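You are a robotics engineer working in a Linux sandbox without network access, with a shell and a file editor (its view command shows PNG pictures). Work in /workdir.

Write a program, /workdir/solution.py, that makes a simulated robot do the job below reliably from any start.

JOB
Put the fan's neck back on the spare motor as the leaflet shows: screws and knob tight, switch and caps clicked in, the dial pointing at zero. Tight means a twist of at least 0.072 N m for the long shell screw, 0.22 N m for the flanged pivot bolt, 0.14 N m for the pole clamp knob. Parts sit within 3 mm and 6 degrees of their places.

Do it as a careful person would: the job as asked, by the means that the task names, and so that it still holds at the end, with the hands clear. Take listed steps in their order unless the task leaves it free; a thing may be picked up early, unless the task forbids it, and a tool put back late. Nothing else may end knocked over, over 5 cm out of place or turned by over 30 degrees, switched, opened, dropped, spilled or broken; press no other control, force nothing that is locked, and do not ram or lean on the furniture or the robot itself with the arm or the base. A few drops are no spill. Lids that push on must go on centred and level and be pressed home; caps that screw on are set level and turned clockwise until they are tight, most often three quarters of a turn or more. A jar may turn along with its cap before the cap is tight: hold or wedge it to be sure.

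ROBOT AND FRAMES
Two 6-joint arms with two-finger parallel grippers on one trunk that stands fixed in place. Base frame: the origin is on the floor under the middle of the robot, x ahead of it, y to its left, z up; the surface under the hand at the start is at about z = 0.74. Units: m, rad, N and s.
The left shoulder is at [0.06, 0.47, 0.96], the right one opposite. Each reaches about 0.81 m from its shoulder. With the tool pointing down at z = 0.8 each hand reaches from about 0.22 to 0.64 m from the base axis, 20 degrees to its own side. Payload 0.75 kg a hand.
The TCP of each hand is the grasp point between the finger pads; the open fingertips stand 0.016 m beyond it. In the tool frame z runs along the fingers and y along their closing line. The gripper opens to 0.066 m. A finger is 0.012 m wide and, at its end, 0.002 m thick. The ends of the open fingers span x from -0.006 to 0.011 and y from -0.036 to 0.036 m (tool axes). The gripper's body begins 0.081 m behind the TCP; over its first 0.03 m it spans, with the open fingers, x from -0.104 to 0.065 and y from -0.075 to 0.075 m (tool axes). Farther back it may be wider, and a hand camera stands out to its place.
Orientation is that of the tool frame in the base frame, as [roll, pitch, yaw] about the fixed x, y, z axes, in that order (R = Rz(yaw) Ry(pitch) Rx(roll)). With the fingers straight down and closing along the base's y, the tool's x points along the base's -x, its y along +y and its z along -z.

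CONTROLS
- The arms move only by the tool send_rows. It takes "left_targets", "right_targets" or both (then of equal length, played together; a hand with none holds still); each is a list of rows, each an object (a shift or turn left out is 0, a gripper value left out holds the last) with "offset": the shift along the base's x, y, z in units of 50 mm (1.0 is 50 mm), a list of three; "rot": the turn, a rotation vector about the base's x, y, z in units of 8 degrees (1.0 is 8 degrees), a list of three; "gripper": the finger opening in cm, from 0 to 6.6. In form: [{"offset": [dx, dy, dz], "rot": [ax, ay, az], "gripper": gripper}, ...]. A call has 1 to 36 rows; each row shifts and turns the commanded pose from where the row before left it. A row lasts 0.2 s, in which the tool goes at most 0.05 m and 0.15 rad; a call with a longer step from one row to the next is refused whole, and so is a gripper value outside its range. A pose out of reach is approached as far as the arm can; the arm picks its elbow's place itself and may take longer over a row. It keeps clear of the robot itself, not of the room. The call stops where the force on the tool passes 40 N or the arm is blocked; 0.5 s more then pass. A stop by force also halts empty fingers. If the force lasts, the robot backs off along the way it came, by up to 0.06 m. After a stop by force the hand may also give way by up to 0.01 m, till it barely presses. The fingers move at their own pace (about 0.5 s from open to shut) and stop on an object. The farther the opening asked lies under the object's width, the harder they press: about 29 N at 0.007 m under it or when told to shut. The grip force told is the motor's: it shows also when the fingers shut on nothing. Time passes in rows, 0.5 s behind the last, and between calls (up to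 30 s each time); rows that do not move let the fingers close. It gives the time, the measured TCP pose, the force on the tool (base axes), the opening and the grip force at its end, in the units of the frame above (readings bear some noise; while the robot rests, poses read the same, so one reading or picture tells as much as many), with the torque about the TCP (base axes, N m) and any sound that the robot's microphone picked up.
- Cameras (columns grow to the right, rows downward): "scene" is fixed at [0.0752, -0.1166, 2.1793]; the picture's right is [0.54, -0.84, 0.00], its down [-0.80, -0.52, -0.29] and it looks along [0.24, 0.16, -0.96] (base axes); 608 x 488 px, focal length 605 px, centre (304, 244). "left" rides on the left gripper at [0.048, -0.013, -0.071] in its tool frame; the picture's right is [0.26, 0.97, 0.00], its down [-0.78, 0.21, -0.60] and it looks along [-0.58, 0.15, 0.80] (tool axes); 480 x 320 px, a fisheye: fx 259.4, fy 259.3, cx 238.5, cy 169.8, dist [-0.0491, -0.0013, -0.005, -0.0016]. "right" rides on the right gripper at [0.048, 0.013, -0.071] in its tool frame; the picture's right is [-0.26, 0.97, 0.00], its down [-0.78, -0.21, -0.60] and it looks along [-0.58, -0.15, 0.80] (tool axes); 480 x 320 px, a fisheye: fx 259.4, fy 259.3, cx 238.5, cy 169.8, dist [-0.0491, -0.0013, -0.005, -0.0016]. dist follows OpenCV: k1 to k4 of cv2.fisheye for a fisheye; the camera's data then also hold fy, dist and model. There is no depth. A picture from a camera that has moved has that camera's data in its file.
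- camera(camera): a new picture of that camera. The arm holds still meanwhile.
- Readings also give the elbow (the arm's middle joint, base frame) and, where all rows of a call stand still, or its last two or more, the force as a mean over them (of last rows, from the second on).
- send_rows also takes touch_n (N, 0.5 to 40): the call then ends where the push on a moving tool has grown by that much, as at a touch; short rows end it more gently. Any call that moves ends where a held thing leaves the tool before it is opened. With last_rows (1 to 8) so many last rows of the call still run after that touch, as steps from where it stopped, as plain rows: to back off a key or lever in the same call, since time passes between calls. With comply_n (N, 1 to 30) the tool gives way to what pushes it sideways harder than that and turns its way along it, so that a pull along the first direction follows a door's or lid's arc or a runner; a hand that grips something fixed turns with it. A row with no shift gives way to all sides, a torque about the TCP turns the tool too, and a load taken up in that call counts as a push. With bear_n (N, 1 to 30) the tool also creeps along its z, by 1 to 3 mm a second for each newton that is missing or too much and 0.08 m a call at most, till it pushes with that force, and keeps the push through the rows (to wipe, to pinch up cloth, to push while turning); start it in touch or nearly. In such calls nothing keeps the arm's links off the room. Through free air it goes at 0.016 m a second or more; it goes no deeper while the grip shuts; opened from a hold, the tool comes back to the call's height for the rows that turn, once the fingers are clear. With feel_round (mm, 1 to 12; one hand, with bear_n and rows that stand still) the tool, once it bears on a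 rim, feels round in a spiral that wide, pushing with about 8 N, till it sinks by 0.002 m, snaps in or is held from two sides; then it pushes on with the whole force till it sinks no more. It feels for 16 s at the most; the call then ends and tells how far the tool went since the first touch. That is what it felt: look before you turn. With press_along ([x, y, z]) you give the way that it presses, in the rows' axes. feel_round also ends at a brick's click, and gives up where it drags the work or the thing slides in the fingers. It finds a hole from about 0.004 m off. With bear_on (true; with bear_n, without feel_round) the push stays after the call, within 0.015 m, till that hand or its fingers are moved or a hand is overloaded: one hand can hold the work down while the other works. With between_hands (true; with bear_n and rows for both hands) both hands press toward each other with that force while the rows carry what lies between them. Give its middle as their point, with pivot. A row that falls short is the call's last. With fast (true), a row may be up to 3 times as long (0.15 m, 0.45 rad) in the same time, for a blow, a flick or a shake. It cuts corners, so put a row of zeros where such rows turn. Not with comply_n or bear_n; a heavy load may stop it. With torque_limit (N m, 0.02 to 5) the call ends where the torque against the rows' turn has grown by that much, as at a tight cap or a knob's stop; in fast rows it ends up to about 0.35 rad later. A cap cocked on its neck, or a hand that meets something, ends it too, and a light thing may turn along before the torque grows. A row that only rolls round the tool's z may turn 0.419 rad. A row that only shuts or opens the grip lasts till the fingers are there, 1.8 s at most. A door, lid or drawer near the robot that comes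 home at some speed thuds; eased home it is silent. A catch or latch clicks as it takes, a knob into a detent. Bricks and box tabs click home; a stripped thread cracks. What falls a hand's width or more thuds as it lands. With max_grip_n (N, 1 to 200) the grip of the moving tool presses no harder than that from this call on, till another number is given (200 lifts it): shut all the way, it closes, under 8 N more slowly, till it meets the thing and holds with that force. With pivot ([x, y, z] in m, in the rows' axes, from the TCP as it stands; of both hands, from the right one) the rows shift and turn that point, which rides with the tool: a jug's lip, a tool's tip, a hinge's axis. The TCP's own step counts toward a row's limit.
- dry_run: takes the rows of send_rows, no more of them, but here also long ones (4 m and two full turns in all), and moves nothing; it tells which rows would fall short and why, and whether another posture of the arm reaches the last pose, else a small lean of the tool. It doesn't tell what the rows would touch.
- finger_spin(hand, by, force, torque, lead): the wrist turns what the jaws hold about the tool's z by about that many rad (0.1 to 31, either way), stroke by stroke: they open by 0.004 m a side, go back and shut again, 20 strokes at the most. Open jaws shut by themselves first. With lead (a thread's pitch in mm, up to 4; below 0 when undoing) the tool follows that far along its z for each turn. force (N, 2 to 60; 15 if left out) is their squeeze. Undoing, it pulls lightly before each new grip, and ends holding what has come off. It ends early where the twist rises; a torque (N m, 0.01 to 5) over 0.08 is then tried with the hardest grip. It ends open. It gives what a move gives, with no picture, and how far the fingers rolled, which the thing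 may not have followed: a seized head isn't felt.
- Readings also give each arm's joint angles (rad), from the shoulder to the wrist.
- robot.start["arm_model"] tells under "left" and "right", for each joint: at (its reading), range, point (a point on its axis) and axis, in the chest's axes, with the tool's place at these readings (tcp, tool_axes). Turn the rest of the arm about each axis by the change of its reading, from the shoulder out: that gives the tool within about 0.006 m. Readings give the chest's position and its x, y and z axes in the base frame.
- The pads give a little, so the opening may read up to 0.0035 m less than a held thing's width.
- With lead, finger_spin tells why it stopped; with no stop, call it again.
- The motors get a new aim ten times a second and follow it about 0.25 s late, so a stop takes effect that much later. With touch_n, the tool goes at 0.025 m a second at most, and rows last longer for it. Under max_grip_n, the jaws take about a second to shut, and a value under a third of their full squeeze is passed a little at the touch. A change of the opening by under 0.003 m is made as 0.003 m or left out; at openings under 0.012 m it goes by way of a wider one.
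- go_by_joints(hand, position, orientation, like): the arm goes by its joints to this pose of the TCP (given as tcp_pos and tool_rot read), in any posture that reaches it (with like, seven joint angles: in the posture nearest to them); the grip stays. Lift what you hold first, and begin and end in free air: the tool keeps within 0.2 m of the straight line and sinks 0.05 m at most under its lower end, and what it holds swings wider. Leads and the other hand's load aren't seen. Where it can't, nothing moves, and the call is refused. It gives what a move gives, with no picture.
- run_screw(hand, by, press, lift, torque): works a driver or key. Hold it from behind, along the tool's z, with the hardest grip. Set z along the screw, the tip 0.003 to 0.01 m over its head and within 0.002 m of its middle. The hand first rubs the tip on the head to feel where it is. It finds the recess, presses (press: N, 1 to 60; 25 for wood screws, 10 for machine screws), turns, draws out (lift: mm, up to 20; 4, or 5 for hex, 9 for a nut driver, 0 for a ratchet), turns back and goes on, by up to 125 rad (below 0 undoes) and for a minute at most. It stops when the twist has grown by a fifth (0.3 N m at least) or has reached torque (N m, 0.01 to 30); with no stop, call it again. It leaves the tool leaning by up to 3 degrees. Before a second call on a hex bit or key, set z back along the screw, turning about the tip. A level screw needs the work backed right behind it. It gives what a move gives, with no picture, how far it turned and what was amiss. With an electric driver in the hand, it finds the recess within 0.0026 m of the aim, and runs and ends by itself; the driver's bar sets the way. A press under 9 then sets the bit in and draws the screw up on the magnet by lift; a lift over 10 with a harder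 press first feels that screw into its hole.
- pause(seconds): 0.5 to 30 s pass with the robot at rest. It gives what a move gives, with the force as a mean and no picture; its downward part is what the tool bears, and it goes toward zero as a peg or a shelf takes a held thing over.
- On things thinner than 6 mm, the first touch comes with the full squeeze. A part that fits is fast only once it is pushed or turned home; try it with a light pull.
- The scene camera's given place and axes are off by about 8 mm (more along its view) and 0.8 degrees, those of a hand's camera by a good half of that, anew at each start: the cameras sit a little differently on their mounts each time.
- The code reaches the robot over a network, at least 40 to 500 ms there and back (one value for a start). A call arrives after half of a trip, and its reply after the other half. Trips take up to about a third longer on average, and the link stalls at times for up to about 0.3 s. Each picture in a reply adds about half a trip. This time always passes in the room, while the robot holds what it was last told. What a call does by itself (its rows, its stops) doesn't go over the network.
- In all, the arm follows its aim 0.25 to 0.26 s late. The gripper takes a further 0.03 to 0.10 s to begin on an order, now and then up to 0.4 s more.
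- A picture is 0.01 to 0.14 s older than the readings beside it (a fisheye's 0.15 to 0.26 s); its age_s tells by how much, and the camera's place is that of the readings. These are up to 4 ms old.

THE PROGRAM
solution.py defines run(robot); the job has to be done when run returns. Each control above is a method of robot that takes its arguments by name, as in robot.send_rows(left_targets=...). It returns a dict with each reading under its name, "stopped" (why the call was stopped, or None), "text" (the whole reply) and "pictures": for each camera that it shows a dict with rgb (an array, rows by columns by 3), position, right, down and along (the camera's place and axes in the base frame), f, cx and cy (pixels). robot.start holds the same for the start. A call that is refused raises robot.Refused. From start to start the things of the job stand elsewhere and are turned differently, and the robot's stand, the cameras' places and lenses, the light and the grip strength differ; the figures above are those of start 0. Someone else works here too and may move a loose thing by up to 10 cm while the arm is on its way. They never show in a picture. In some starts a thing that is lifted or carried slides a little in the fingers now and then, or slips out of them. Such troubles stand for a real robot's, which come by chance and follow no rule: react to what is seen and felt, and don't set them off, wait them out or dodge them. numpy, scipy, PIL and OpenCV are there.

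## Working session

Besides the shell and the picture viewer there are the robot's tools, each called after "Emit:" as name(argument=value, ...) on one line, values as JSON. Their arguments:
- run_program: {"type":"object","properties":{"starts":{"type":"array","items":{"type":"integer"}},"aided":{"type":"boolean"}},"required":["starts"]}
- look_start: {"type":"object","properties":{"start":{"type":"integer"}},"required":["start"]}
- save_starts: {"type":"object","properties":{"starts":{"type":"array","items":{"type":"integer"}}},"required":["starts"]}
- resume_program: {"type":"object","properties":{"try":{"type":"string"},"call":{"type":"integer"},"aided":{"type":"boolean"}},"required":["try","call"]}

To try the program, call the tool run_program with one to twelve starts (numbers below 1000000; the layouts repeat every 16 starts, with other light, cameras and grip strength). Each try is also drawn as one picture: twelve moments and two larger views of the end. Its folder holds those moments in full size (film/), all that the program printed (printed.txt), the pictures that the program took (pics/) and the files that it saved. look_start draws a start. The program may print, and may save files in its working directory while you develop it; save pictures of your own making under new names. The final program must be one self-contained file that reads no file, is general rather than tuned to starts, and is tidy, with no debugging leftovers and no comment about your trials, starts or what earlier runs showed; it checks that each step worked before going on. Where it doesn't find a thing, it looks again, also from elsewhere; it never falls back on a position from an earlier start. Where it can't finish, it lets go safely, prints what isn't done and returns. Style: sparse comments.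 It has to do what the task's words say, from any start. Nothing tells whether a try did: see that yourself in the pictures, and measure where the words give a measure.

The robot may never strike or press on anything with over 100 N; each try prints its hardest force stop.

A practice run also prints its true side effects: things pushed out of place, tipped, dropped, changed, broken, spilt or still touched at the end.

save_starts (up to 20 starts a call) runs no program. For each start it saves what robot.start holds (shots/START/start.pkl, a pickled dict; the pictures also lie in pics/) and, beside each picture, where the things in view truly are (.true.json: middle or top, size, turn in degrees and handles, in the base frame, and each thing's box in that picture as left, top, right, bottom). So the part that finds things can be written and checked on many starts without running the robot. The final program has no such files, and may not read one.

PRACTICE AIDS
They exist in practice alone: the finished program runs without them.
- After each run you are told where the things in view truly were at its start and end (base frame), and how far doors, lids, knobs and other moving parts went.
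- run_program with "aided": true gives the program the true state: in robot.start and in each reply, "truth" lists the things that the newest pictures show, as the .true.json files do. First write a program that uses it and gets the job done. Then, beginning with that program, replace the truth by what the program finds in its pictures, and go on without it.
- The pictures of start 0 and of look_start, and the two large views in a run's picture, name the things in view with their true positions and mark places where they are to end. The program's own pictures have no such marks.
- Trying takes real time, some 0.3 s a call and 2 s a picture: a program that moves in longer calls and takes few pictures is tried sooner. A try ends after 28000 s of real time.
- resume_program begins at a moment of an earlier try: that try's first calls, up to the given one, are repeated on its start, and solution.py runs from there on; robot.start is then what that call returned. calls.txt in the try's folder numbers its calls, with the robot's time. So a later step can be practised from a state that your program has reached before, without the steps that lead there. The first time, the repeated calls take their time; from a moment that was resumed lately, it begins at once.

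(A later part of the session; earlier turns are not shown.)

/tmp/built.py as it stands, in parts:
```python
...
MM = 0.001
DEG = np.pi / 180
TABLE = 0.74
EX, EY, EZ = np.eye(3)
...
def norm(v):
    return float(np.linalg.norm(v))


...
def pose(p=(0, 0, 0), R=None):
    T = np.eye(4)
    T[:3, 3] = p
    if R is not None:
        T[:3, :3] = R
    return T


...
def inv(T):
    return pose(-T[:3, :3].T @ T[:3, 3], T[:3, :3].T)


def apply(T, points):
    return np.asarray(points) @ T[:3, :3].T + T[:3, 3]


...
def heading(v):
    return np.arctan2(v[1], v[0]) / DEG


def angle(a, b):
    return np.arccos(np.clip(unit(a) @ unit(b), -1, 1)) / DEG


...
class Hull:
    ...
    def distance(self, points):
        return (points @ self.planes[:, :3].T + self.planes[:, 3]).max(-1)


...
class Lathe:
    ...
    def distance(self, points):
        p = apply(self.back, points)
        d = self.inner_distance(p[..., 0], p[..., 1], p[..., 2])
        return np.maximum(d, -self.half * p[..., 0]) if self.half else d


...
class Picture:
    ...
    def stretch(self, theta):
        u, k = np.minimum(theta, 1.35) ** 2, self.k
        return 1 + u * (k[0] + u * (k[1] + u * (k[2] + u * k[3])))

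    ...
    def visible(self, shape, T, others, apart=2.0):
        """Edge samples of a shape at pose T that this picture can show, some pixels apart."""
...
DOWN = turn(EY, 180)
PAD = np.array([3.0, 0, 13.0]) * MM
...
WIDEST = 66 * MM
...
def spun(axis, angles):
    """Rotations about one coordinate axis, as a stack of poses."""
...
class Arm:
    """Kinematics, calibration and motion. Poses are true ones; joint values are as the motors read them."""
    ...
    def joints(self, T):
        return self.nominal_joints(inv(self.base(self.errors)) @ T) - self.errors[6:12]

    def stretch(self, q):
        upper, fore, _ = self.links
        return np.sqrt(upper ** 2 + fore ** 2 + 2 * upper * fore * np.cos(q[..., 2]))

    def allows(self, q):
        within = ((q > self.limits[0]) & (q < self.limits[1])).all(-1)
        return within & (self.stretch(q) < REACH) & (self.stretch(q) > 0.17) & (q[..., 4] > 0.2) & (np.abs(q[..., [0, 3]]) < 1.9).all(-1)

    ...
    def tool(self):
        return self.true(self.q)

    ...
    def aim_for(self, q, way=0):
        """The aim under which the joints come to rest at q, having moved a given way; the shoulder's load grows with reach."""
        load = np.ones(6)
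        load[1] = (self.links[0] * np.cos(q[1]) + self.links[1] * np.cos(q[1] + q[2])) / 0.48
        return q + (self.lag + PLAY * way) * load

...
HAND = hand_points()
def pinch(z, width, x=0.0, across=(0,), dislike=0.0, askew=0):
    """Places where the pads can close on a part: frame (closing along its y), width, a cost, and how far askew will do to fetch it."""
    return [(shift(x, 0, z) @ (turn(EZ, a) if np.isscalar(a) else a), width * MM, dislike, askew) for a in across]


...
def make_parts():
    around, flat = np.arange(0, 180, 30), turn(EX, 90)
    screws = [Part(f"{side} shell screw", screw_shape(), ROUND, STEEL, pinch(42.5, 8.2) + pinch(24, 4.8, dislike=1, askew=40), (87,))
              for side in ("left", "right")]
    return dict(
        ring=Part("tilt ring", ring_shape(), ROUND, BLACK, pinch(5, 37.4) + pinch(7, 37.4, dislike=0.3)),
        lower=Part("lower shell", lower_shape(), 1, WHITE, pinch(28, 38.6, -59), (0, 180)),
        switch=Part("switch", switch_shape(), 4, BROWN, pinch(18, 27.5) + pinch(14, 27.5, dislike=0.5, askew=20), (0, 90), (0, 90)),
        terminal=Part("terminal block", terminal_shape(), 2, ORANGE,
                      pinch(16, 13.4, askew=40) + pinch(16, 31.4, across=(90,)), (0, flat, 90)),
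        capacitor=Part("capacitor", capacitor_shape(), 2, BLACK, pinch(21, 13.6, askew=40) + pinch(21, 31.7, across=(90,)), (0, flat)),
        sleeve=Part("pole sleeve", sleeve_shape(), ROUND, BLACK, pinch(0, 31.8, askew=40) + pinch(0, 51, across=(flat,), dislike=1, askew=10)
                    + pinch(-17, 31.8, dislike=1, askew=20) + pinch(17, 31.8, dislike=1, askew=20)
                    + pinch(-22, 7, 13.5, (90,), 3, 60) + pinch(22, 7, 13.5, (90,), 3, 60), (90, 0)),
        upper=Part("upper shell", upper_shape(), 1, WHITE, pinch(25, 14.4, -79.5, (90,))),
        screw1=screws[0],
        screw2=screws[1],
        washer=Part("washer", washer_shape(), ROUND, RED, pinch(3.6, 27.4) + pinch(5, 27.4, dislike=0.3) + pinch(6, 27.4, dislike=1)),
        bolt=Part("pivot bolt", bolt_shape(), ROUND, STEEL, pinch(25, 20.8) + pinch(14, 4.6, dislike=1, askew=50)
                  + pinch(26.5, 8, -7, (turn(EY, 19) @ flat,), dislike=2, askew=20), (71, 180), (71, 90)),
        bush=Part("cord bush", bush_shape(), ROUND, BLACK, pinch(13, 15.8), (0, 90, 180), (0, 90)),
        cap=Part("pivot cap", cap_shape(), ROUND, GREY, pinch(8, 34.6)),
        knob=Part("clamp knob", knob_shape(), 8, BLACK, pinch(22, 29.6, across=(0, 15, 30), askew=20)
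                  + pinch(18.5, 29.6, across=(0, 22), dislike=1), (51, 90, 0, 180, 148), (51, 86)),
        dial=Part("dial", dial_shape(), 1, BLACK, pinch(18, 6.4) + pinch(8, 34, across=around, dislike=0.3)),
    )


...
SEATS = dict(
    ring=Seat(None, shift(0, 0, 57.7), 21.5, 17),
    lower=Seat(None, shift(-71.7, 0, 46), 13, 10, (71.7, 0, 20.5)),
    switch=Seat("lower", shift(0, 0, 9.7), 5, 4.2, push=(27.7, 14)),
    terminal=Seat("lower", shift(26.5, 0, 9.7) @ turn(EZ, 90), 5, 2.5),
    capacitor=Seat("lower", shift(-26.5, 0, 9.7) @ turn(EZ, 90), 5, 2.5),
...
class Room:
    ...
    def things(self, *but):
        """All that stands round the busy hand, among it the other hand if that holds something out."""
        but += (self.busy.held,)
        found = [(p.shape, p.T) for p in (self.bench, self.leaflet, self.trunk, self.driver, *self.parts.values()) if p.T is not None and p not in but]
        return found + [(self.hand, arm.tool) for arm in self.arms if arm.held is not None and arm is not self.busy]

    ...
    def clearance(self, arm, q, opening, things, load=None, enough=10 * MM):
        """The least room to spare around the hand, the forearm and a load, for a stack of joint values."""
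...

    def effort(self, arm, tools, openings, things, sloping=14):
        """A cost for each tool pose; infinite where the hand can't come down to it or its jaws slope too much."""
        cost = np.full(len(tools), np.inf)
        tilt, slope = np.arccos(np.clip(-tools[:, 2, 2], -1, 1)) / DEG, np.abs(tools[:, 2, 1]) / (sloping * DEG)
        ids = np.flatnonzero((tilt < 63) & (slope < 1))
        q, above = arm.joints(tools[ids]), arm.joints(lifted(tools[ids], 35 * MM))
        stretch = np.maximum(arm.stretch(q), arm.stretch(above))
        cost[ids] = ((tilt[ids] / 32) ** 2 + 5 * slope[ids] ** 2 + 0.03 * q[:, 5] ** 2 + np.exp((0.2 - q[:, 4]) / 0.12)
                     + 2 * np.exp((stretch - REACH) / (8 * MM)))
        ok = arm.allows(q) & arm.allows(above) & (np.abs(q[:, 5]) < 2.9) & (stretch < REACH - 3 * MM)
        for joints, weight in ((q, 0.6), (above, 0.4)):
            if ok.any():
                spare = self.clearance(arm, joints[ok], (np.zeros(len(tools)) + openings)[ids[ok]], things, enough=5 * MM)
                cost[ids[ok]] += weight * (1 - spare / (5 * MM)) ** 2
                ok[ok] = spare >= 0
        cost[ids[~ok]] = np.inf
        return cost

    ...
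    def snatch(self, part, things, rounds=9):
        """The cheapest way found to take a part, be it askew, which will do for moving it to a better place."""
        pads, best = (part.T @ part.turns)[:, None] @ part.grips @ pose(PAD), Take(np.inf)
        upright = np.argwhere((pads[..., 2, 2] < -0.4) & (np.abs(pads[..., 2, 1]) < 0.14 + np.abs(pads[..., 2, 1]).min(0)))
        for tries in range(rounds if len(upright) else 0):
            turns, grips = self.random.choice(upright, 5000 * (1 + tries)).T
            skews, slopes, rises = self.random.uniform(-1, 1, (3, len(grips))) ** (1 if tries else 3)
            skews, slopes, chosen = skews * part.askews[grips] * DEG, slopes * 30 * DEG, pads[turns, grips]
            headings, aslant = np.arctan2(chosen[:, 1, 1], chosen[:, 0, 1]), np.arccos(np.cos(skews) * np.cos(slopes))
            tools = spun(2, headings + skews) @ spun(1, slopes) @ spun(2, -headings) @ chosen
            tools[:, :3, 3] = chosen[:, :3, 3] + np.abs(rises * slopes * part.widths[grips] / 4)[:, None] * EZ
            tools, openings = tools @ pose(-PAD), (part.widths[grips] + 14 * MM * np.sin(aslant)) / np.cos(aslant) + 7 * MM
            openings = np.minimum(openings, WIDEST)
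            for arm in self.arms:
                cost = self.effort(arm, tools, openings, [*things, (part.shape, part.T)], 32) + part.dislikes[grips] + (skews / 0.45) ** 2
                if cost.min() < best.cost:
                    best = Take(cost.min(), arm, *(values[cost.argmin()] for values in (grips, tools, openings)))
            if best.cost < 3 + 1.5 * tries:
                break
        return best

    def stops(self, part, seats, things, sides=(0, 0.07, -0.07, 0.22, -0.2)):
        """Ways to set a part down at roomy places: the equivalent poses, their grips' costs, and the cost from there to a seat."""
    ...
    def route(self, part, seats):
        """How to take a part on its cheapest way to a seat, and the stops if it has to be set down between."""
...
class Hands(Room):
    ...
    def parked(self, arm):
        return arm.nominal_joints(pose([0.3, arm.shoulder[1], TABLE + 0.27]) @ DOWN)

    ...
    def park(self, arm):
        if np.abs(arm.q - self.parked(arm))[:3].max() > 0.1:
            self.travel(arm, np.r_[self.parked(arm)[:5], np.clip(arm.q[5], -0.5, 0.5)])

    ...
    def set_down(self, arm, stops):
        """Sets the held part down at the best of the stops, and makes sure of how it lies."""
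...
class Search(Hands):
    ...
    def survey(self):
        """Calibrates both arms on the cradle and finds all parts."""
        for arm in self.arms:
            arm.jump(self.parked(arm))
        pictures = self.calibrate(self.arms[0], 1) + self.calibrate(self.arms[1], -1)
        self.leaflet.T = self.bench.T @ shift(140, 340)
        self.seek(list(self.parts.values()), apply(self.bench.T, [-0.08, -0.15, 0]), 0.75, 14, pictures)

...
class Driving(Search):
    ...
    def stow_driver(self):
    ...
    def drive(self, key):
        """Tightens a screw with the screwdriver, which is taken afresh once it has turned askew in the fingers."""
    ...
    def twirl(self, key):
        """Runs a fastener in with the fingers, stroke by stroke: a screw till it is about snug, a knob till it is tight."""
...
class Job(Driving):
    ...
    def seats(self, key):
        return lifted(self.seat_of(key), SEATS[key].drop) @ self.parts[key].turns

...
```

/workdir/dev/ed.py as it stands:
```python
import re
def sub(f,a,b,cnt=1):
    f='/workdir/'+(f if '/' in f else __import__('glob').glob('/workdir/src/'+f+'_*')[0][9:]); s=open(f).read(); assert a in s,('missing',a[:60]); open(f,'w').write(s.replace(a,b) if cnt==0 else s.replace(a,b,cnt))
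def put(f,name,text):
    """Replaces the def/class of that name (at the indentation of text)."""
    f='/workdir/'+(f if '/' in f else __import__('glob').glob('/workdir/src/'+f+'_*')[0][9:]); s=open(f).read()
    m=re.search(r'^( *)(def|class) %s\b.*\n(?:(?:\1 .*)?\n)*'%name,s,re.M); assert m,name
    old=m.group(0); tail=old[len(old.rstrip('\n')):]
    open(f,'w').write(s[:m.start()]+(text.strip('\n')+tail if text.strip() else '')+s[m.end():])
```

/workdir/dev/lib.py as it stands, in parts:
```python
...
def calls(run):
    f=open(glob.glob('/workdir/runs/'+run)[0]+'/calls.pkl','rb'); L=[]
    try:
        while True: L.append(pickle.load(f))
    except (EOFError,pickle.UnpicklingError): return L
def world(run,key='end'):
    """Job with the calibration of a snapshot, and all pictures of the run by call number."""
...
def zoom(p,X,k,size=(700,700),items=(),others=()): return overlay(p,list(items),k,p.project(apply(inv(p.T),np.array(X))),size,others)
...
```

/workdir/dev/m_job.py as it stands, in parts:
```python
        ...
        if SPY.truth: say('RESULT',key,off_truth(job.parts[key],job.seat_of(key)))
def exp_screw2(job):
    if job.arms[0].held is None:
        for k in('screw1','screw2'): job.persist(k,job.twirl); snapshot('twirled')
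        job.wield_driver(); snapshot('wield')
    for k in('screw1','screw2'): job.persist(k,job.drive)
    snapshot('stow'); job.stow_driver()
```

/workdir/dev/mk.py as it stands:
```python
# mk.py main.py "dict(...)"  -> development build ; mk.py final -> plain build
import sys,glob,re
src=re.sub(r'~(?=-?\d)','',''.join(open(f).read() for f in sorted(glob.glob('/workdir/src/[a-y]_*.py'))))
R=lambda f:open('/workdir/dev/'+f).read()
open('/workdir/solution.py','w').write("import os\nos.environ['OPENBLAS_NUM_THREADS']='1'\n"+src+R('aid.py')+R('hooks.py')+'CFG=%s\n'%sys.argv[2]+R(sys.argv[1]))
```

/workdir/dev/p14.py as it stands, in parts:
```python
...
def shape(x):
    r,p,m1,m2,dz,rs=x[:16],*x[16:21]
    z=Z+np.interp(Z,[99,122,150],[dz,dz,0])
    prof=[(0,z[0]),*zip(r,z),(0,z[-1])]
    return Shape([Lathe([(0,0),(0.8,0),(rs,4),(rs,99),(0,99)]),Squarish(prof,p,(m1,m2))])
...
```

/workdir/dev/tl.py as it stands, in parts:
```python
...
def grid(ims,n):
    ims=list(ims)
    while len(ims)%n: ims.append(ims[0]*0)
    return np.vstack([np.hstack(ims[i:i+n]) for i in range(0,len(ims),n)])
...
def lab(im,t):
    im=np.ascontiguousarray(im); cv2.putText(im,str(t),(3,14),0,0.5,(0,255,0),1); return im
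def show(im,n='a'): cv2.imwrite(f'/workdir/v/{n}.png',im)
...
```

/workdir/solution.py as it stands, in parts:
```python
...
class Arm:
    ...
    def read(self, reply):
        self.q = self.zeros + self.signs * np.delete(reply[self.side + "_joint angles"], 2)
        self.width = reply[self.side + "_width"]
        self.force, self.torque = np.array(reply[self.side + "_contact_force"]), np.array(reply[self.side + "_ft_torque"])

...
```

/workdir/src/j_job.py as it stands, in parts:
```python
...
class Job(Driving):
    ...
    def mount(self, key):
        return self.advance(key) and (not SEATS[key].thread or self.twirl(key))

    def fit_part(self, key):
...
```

```bash
cd /workdir/dev; export OMP_NUM_THREADS=1 OPENBLAS_NUM_THREADS=1; python t6.py 12:sleeve | sort -k3 -n -r | awk '{c[$1]++; if(c[$1]<5) print}' | cut -c1-170; cat > t8.py <<'E'
from lib import *
job,P=world('034_start76','sleeve'); p=job.parts['sleeve']; m=apply(p.T,p.shape.middle); print(m,heading(p.T[:3,2]),[(norm((m-a.shoulder)[:2]),heading(m-a.shoulder)) for a in job.arms])
N=sorted([n for n in P if n<380 and len(P[n].visible(p.shape,p.T,job.things(p)))>30],key=lambda n:norm(P[n].T[:3,3]-m))
show(grid([lab(zoom(P[n],m,2.5,(520,440)),str(n)) for n in N[0:9:3]],3))
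E
python t8.py; grep -n "def sleeve_shape" -A3 ../src/b_shapes.py;  grep -n "def stands_shape" -A10 ../src/b_shapes.py
```

```text
12 sleeve [ 118.66 -147.65   15.56] -80.70967128066448
   left spare -1.0 above 0.7 tilt 51 az -8 slope 27 stretch 0.583 w 66 [-3.4 -2.  15.6] [ 108. -121.   -0.] q5 1.2
   left spare -1.0 above 0.2 tilt 51 az -9 slope 27 stretch 0.582 w 66 [-3.4 -2.  15.6] [ 108. -121.   -0.] q5 1.2
   left spare -1.0 above -0.8 tilt 51 az -9 slope 26 stretch 0.582 w 66 [-3.4 -2.  15.6] [ 109. -121.   -0.] q5 1.3
   left spare -1.1 above 0.5 tilt 51 az -9 slope 27 stretch 0.583 w 66 [-3.4 -2.  15.6] [ 108. -121.   -1.] q5 1.2
   right spare -11.1 above 10.0 tilt 61 az 51 slope 12 stretch 0.564 w 40 [ 54.  15. -79.] [  23. -234.   21.] q5 -1.6
   right spare -15.3 above 10.0 tilt 62 az 58 slope 20 stretch 0.571 w 39 [ 54.  15. -79.] [  27. -239.   22.] q5 -1.4
   right spare -17.6 above 10.0 tilt 60 az 52 slope 4 stretch 0.566 w 34 [ 54.  15. -79.] [  30. -242.   18.] q5 -1.6
   right spare -19.3 above 10.0 tilt 60 az 55 slope 6 stretch 0.568 w 33 [ 54.  15. -79.] [  32. -244.   19.] q5 -1.6
[0.64 0.04 0.76] 99.94438564035242 [(0.7267288330670826, np.float64(-36.48552808622867)), (0.7741675990576525, np.float64(40.99735782294995))]
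178:def sleeve_shape():
179-    half = 26.5
180-    return Shape([tube(15.9, -half, half, 13.0)])
181-
48:def stands_shape():
49-    rack_top, block_top, tray, rail, rails, seat_top = 26.1, 70.0, 5.8, 6.4, (-172.0, -127.3), 12.2
50-    solids = [
51-        box((28.2, 62.1), (-284.6, -154.9), (0, rack_top)),
52-        box((-13.7, 35.9), (-382.9, -333.4), (0, block_top)),
53-        box((-183.5, -116.2), (-154.7, -95.3), (0, tray)),
54-        box(rails, (-140.8, -135.6), (tray, rail)),
55-        box(rails, (-114.0, -108.8), (tray, rail)),
56-        box((-139.7, -109.6), (-374.7, -344.7), (0, seat_top)),
57-        box((-208.4, -191.0), (-319.7, -280.2), (0, 8.8)),
58-    ]
```

View /workdir/v/a.png

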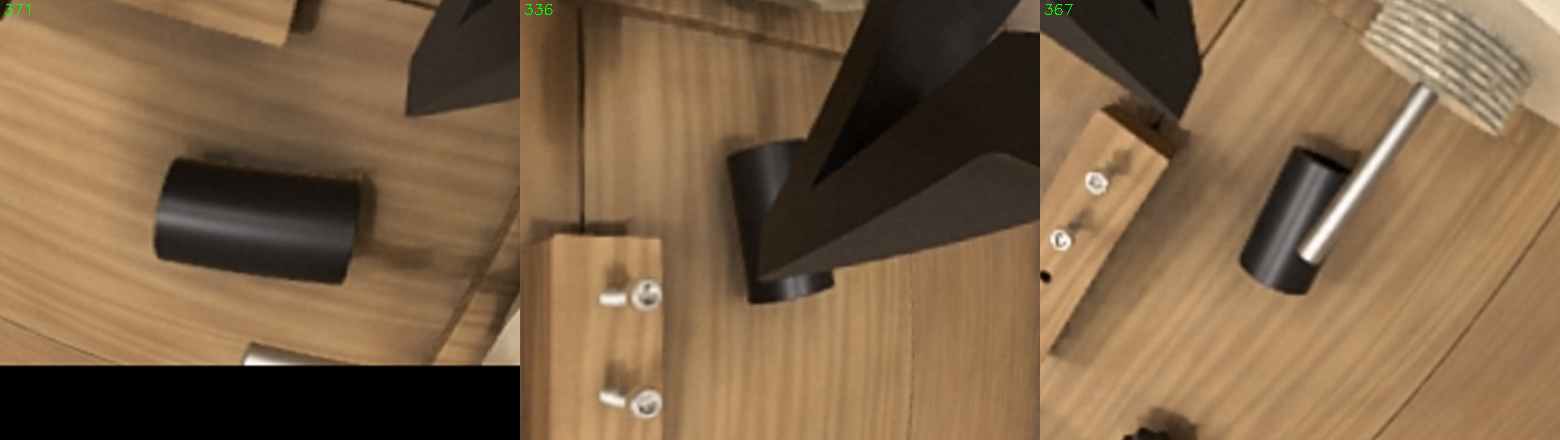

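```bash
cd /workdir/dev; export OMP_NUM_THREADS=1 OPENBLAS_NUM_THREADS=1; cat > t8.py <<'E'
from lib import *
job,P=world('034_start76','ring'); p=job.parts['sleeve']; m=apply(p.T,p.shape.middle); arm=job.busy=job.arms[0]; R=np.random.default_rng(0)
for name,things in (('all',job.things(p)),('noscrew1',job.things(p,job.parts['screw1']))):
 for slope in (0,10,15,20,25):
    n=6000; az=R.uniform(-20,20,n)+heading(p.T[:3,2])-90; tilt=R.uniform(30,65,n); flip=R.integers(0,2,n)
    T=spun(2,az*DEG)@spun(0,-slope*DEG)@spun(1,-tilt*DEG)@DOWN@spun(2,flip*np.pi); d=R.uniform([-10,-1,0],[0,1,8],(n,3))*MM; T[:,:3,3]=m+d; T=T@pose(-PAD)
    q=arm.joints(T); ids=np.flatnonzero(arm.allows(q)); sp=job.clearance(arm,q[ids],WIDEST,things+[(p.shape,p.T)]); i=ids[sp.argmax()]
    X=apply(T[i],(HAND[:,:3]+HAND[:,3:4]*EY*WIDEST)*[1,-1,1]); g=np.minimum(job.distance(X,things+[(p.shape,p.T)],.06),X[:,2]-TABLE)-HAND[:,4]
    print(name,slope,'spare %.1f az %.0f tilt %.0f flip %d st %.3f'%(sp.max()*1e3,az[i],tilt[i],flip[i],arm.stretch(q[i])),(d[i]*1e3).round(),*[f"| {g[j]*1e3:.1f} {(HAND[j,:3]*1e3).round()} at {(apply(inv(job.bench.T),X[j])*1e3).round()}" for j in g.argsort()[:2]])
E
python t8.py
```

```text
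all 0 spare -5.7 az -8 tilt 64 flip 0 st 0.571 [-10.  -1.   5.] | -5.7 [ 30.   4. -55.] at [  31. -174.   26.] | -5.7 [ 30.  25. -55.] at [  28. -195.   26.]
all 10 spare -1.9 az -2 tilt 62 flip 0 st 0.573 [-8.  0.  5.] | -1.9 [-15. -34. -88.] at [ 35. -66.  72.] | 0.0 [ 22. -46. -92.] at [ 12. -91.  45.]
all 15 spare -0.2 az 4 tilt 54 flip 0 st 0.580 [-10.   1.   7.] | -0.2 [-15. -34. -88.] at [ 33. -67.  76.] | 0.9 [ 30.  25. -55.] at [  41. -202.   54.]
all 20 spare 0.1 az 7 tilt 56 flip 0 st 0.578 [-8.  0.  8.] | 0.1 [ 15. -34. -88.] at [ 12. -78.  44.] | 2.1 [ 22. -46. -92.] at [   7. -100.   47.]
all 25 spare -3.0 az 15 tilt 39 flip 1 st 0.586 [-9.  0.  7.] | -3.0 [ -93.  -12. -100.] at [ -32. -182.   52.] | -1.6 [ 30.  28. -70.] at [ 57. -67.  70.]
noscrew1 0 spare -5.5 az -7 tilt 61 flip 0 st 0.574 [-10.   0.   6.] | -5.5 [-15. -34. -88.] at [ 38. -70.  86.] | -2.4 [  9.  25. -55.] at [  39. -196.   49.]
noscrew1 10 spare -1.4 az -3 tilt 63 flip 0 st 0.571 [-8. -1.  7.] | -1.4 [ 20.  23. -41.] at [  51. -198.   41.] | -1.0 [-15. -34. -88.] at [ 34. -66.  72.]
noscrew1 15 spare -1.8 az 1 tilt 57 flip 0 st 0.574 [-9. -1.  8.] | -1.8 [-15. -34. -88.] at [ 35. -66.  74.] | -0.2 [ 30.  25. -55.] at [  39. -201.   52.]
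noscrew1 20 spare 2.4 az 7 tilt 53 flip 0 st 0.578 [-10.   1.   6.] | 2.4 [-22. -46. -92.] at [ 32. -83.  84.] | 2.8 [ 15. -34. -88.] at [ 12. -77.  46.]
noscrew1 25 spare -2.9 az 14 tilt 38 flip 1 st 0.586 [-9.  1.  6.] | -2.9 [ 30.  28. -70.] at [ 60. -66.  70.] | -2.8 [ 15.  34. -88.] at [ 36. -64.  72.]
```

```bash
cd /workdir/dev; export OMP_NUM_THREADS=1 OPENBLAS_NUM_THREADS=1; python - <<'E'
from ed import *
sub('e','''pinch(0, 31.8, askew=40) + pinch(0, 51, across=(flat,), dislike=1, askew=10)
''','''pinch(0, 31.8, askew=40) + pinch(0, 52, 11, (flat,), 1, 10)
''')
sub('f','def effort(self, arm, tools, openings, things, sloping=14):','def effort(self, arm, tools, openings, things, sloping=14, least=0.0):')
sub('f','ok[ok] = spare >= 0','ok[ok] = spare >= least')
sub('f','''cost = self.effort(arm, tools, openings, [*things, (part.shape, part.T)], 32) + part.dislikes[grips] + (skews / 0.45) ** 2''','''cost = self.effort(arm, tools, openings, [*things, (part.shape, part.T)], 32, min(2 - tries / 2, 0) * MM)
                cost += part.dislikes[grips] + (skews / 0.45) ** 2''')
E
cat > t8.py <<'E'
from lib import *
for st in ('ring','sleeve'):
  job,P=world('034_start76',st); p=job.parts['sleeve']; t0=time.time(); t,stops=job.route(p,job.seats('sleeve'))
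  print(st,t.cost,t.arm.side,angle(t.tool[:3,2],-EZ),heading(t.tool[:3,2]),np.degrees(np.arcsin(t.tool[2,1])),(apply(t.tool,PAD)-p.T[:3,3])*1e3,job.clearance(t.arm,t.arm.joints(t.tool[None]),t.opening,job.things())*1e3,time.time()-t0)
E
python t8.py
```

```text
ring 6.499542902131981 left 55.02550782249975 -8.00812195740364 -19.705885646448262 [-10.46  -1.84   3.  ] [1.39] 7.179288148880005
sleeve 6.367167337971366 left 55.02550782249975 -8.00812195740364 -19.705885646448262 [-10.46  -1.84   3.  ] [2.24] 8.372675657272339
```

```bash
cd /workdir/dev; export OMP_NUM_THREADS=1 OPENBLAS_NUM_THREADS=1; cat >> ../src/j_job.py <<'E'

    def clear_hands(self):
        """Puts away whatever the hands hold, and takes them clear of the work."""
        with contextlib.suppress(Trouble, self.robot.Refused):
            self.stow_driver()
        for arm in sorted(self.arms, key=lambda arm: arm is not self.busy):
            self.busy = arm
            with contextlib.suppress(Trouble, self.robot.Refused):
                if arm.held is not None:
                    self.set_down(arm, self.stops(arm.held, arm.held.T[None], self.things()))
            with contextlib.suppress(Trouble, self.robot.Refused):
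                self.park(arm)


def run(robot):
    job, steps = Job(robot), list(SEATS)
    try:
        job.survey()
        while steps:
            job.fit_part(steps[0])
            steps.pop(0)
        print("The neck is on the motor.")
    except (Trouble, robot.Refused) as trouble:
        print(f"Stopped: {trouble}. Not done: {', '.join(job.parts[key].name for key in steps)}.")
    job.clear_hands()
E
python - <<'E'
from ed import *
sub('dev/m_job.py',"def exp_screw2(job):","    job.clear_hands()\ndef exp_screw2(job):")
E
cat > smoke.py <<'E'
import lib,traceback
from lib import *
job,P=world('034_start78','screw2'); d=[r for n,name,k,r in calls('034_start78') if name=='camera'][-1]['pictures']['left']; N=[0]
class R(Stub):
    def camera(s,camera): return {'pictures':{camera:d}}
    def send_rows(s,**k):
        for side in('left','right'):
            for r in k.get(side+'_targets',[]):
                if 'gripper' in r: job.arms[side=='right'].width=max(r['gripper']/100,W[0])
    def go_by_joints(s,**k): pass
W=[.008]
def mv(a,aim,reply,mend=True): a.aim=aim; a.q=aim-(a.aim_for(aim,a.way)-aim); a.force=np.zeros(3); N[0]+=1
Arm.moved=mv; job.robot=R(job.robot.start)
for a in job.arms: a.robot=job.robot; a.q=job.parked(a); a.aim=a.q; a.held=None
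class F: score=.5; count=100
job.refine=lambda *a,**k:F; job.check_grasp=lambda *a:None; job.sight_bench=lambda p:None
for w,f in ((.008,lambda:job.mount('screw2')),(.027,lambda:job.drive('screw2')),(.027,job.stow_driver),(.02,lambda:job.mount('washer')),(.02,lambda:job.drive('bolt')),(.02,job.clear_hands),(.03,lambda:job.twirl('knob'))):
    W[0]=w; n=N[0]
    try: print(f(),N[0]-n)
    except Trouble as e: print('Trouble',e,N[0]-n)
E
python smoke.py 2>&1 | tail -20; python t3.py 2>&1 | tail -18 | cut -c1-200
```

```text
False 43
Trouble the right shell screw doesn't get tight 276
True 25
False 21
Trouble the pivot bolt doesn't get tight 275
None 27
Trouble the clamp knob doesn't get tight 275
```

```bash
cd /workdir/dev; export OMP_NUM_THREADS=1 OPENBLAS_NUM_THREADS=1; python mk.py m_job.py "dict(limit=5400,calls=330)"; python -c "import ast;ast.parse(open('../solution.py').read())"
```

```text
(no output)
```

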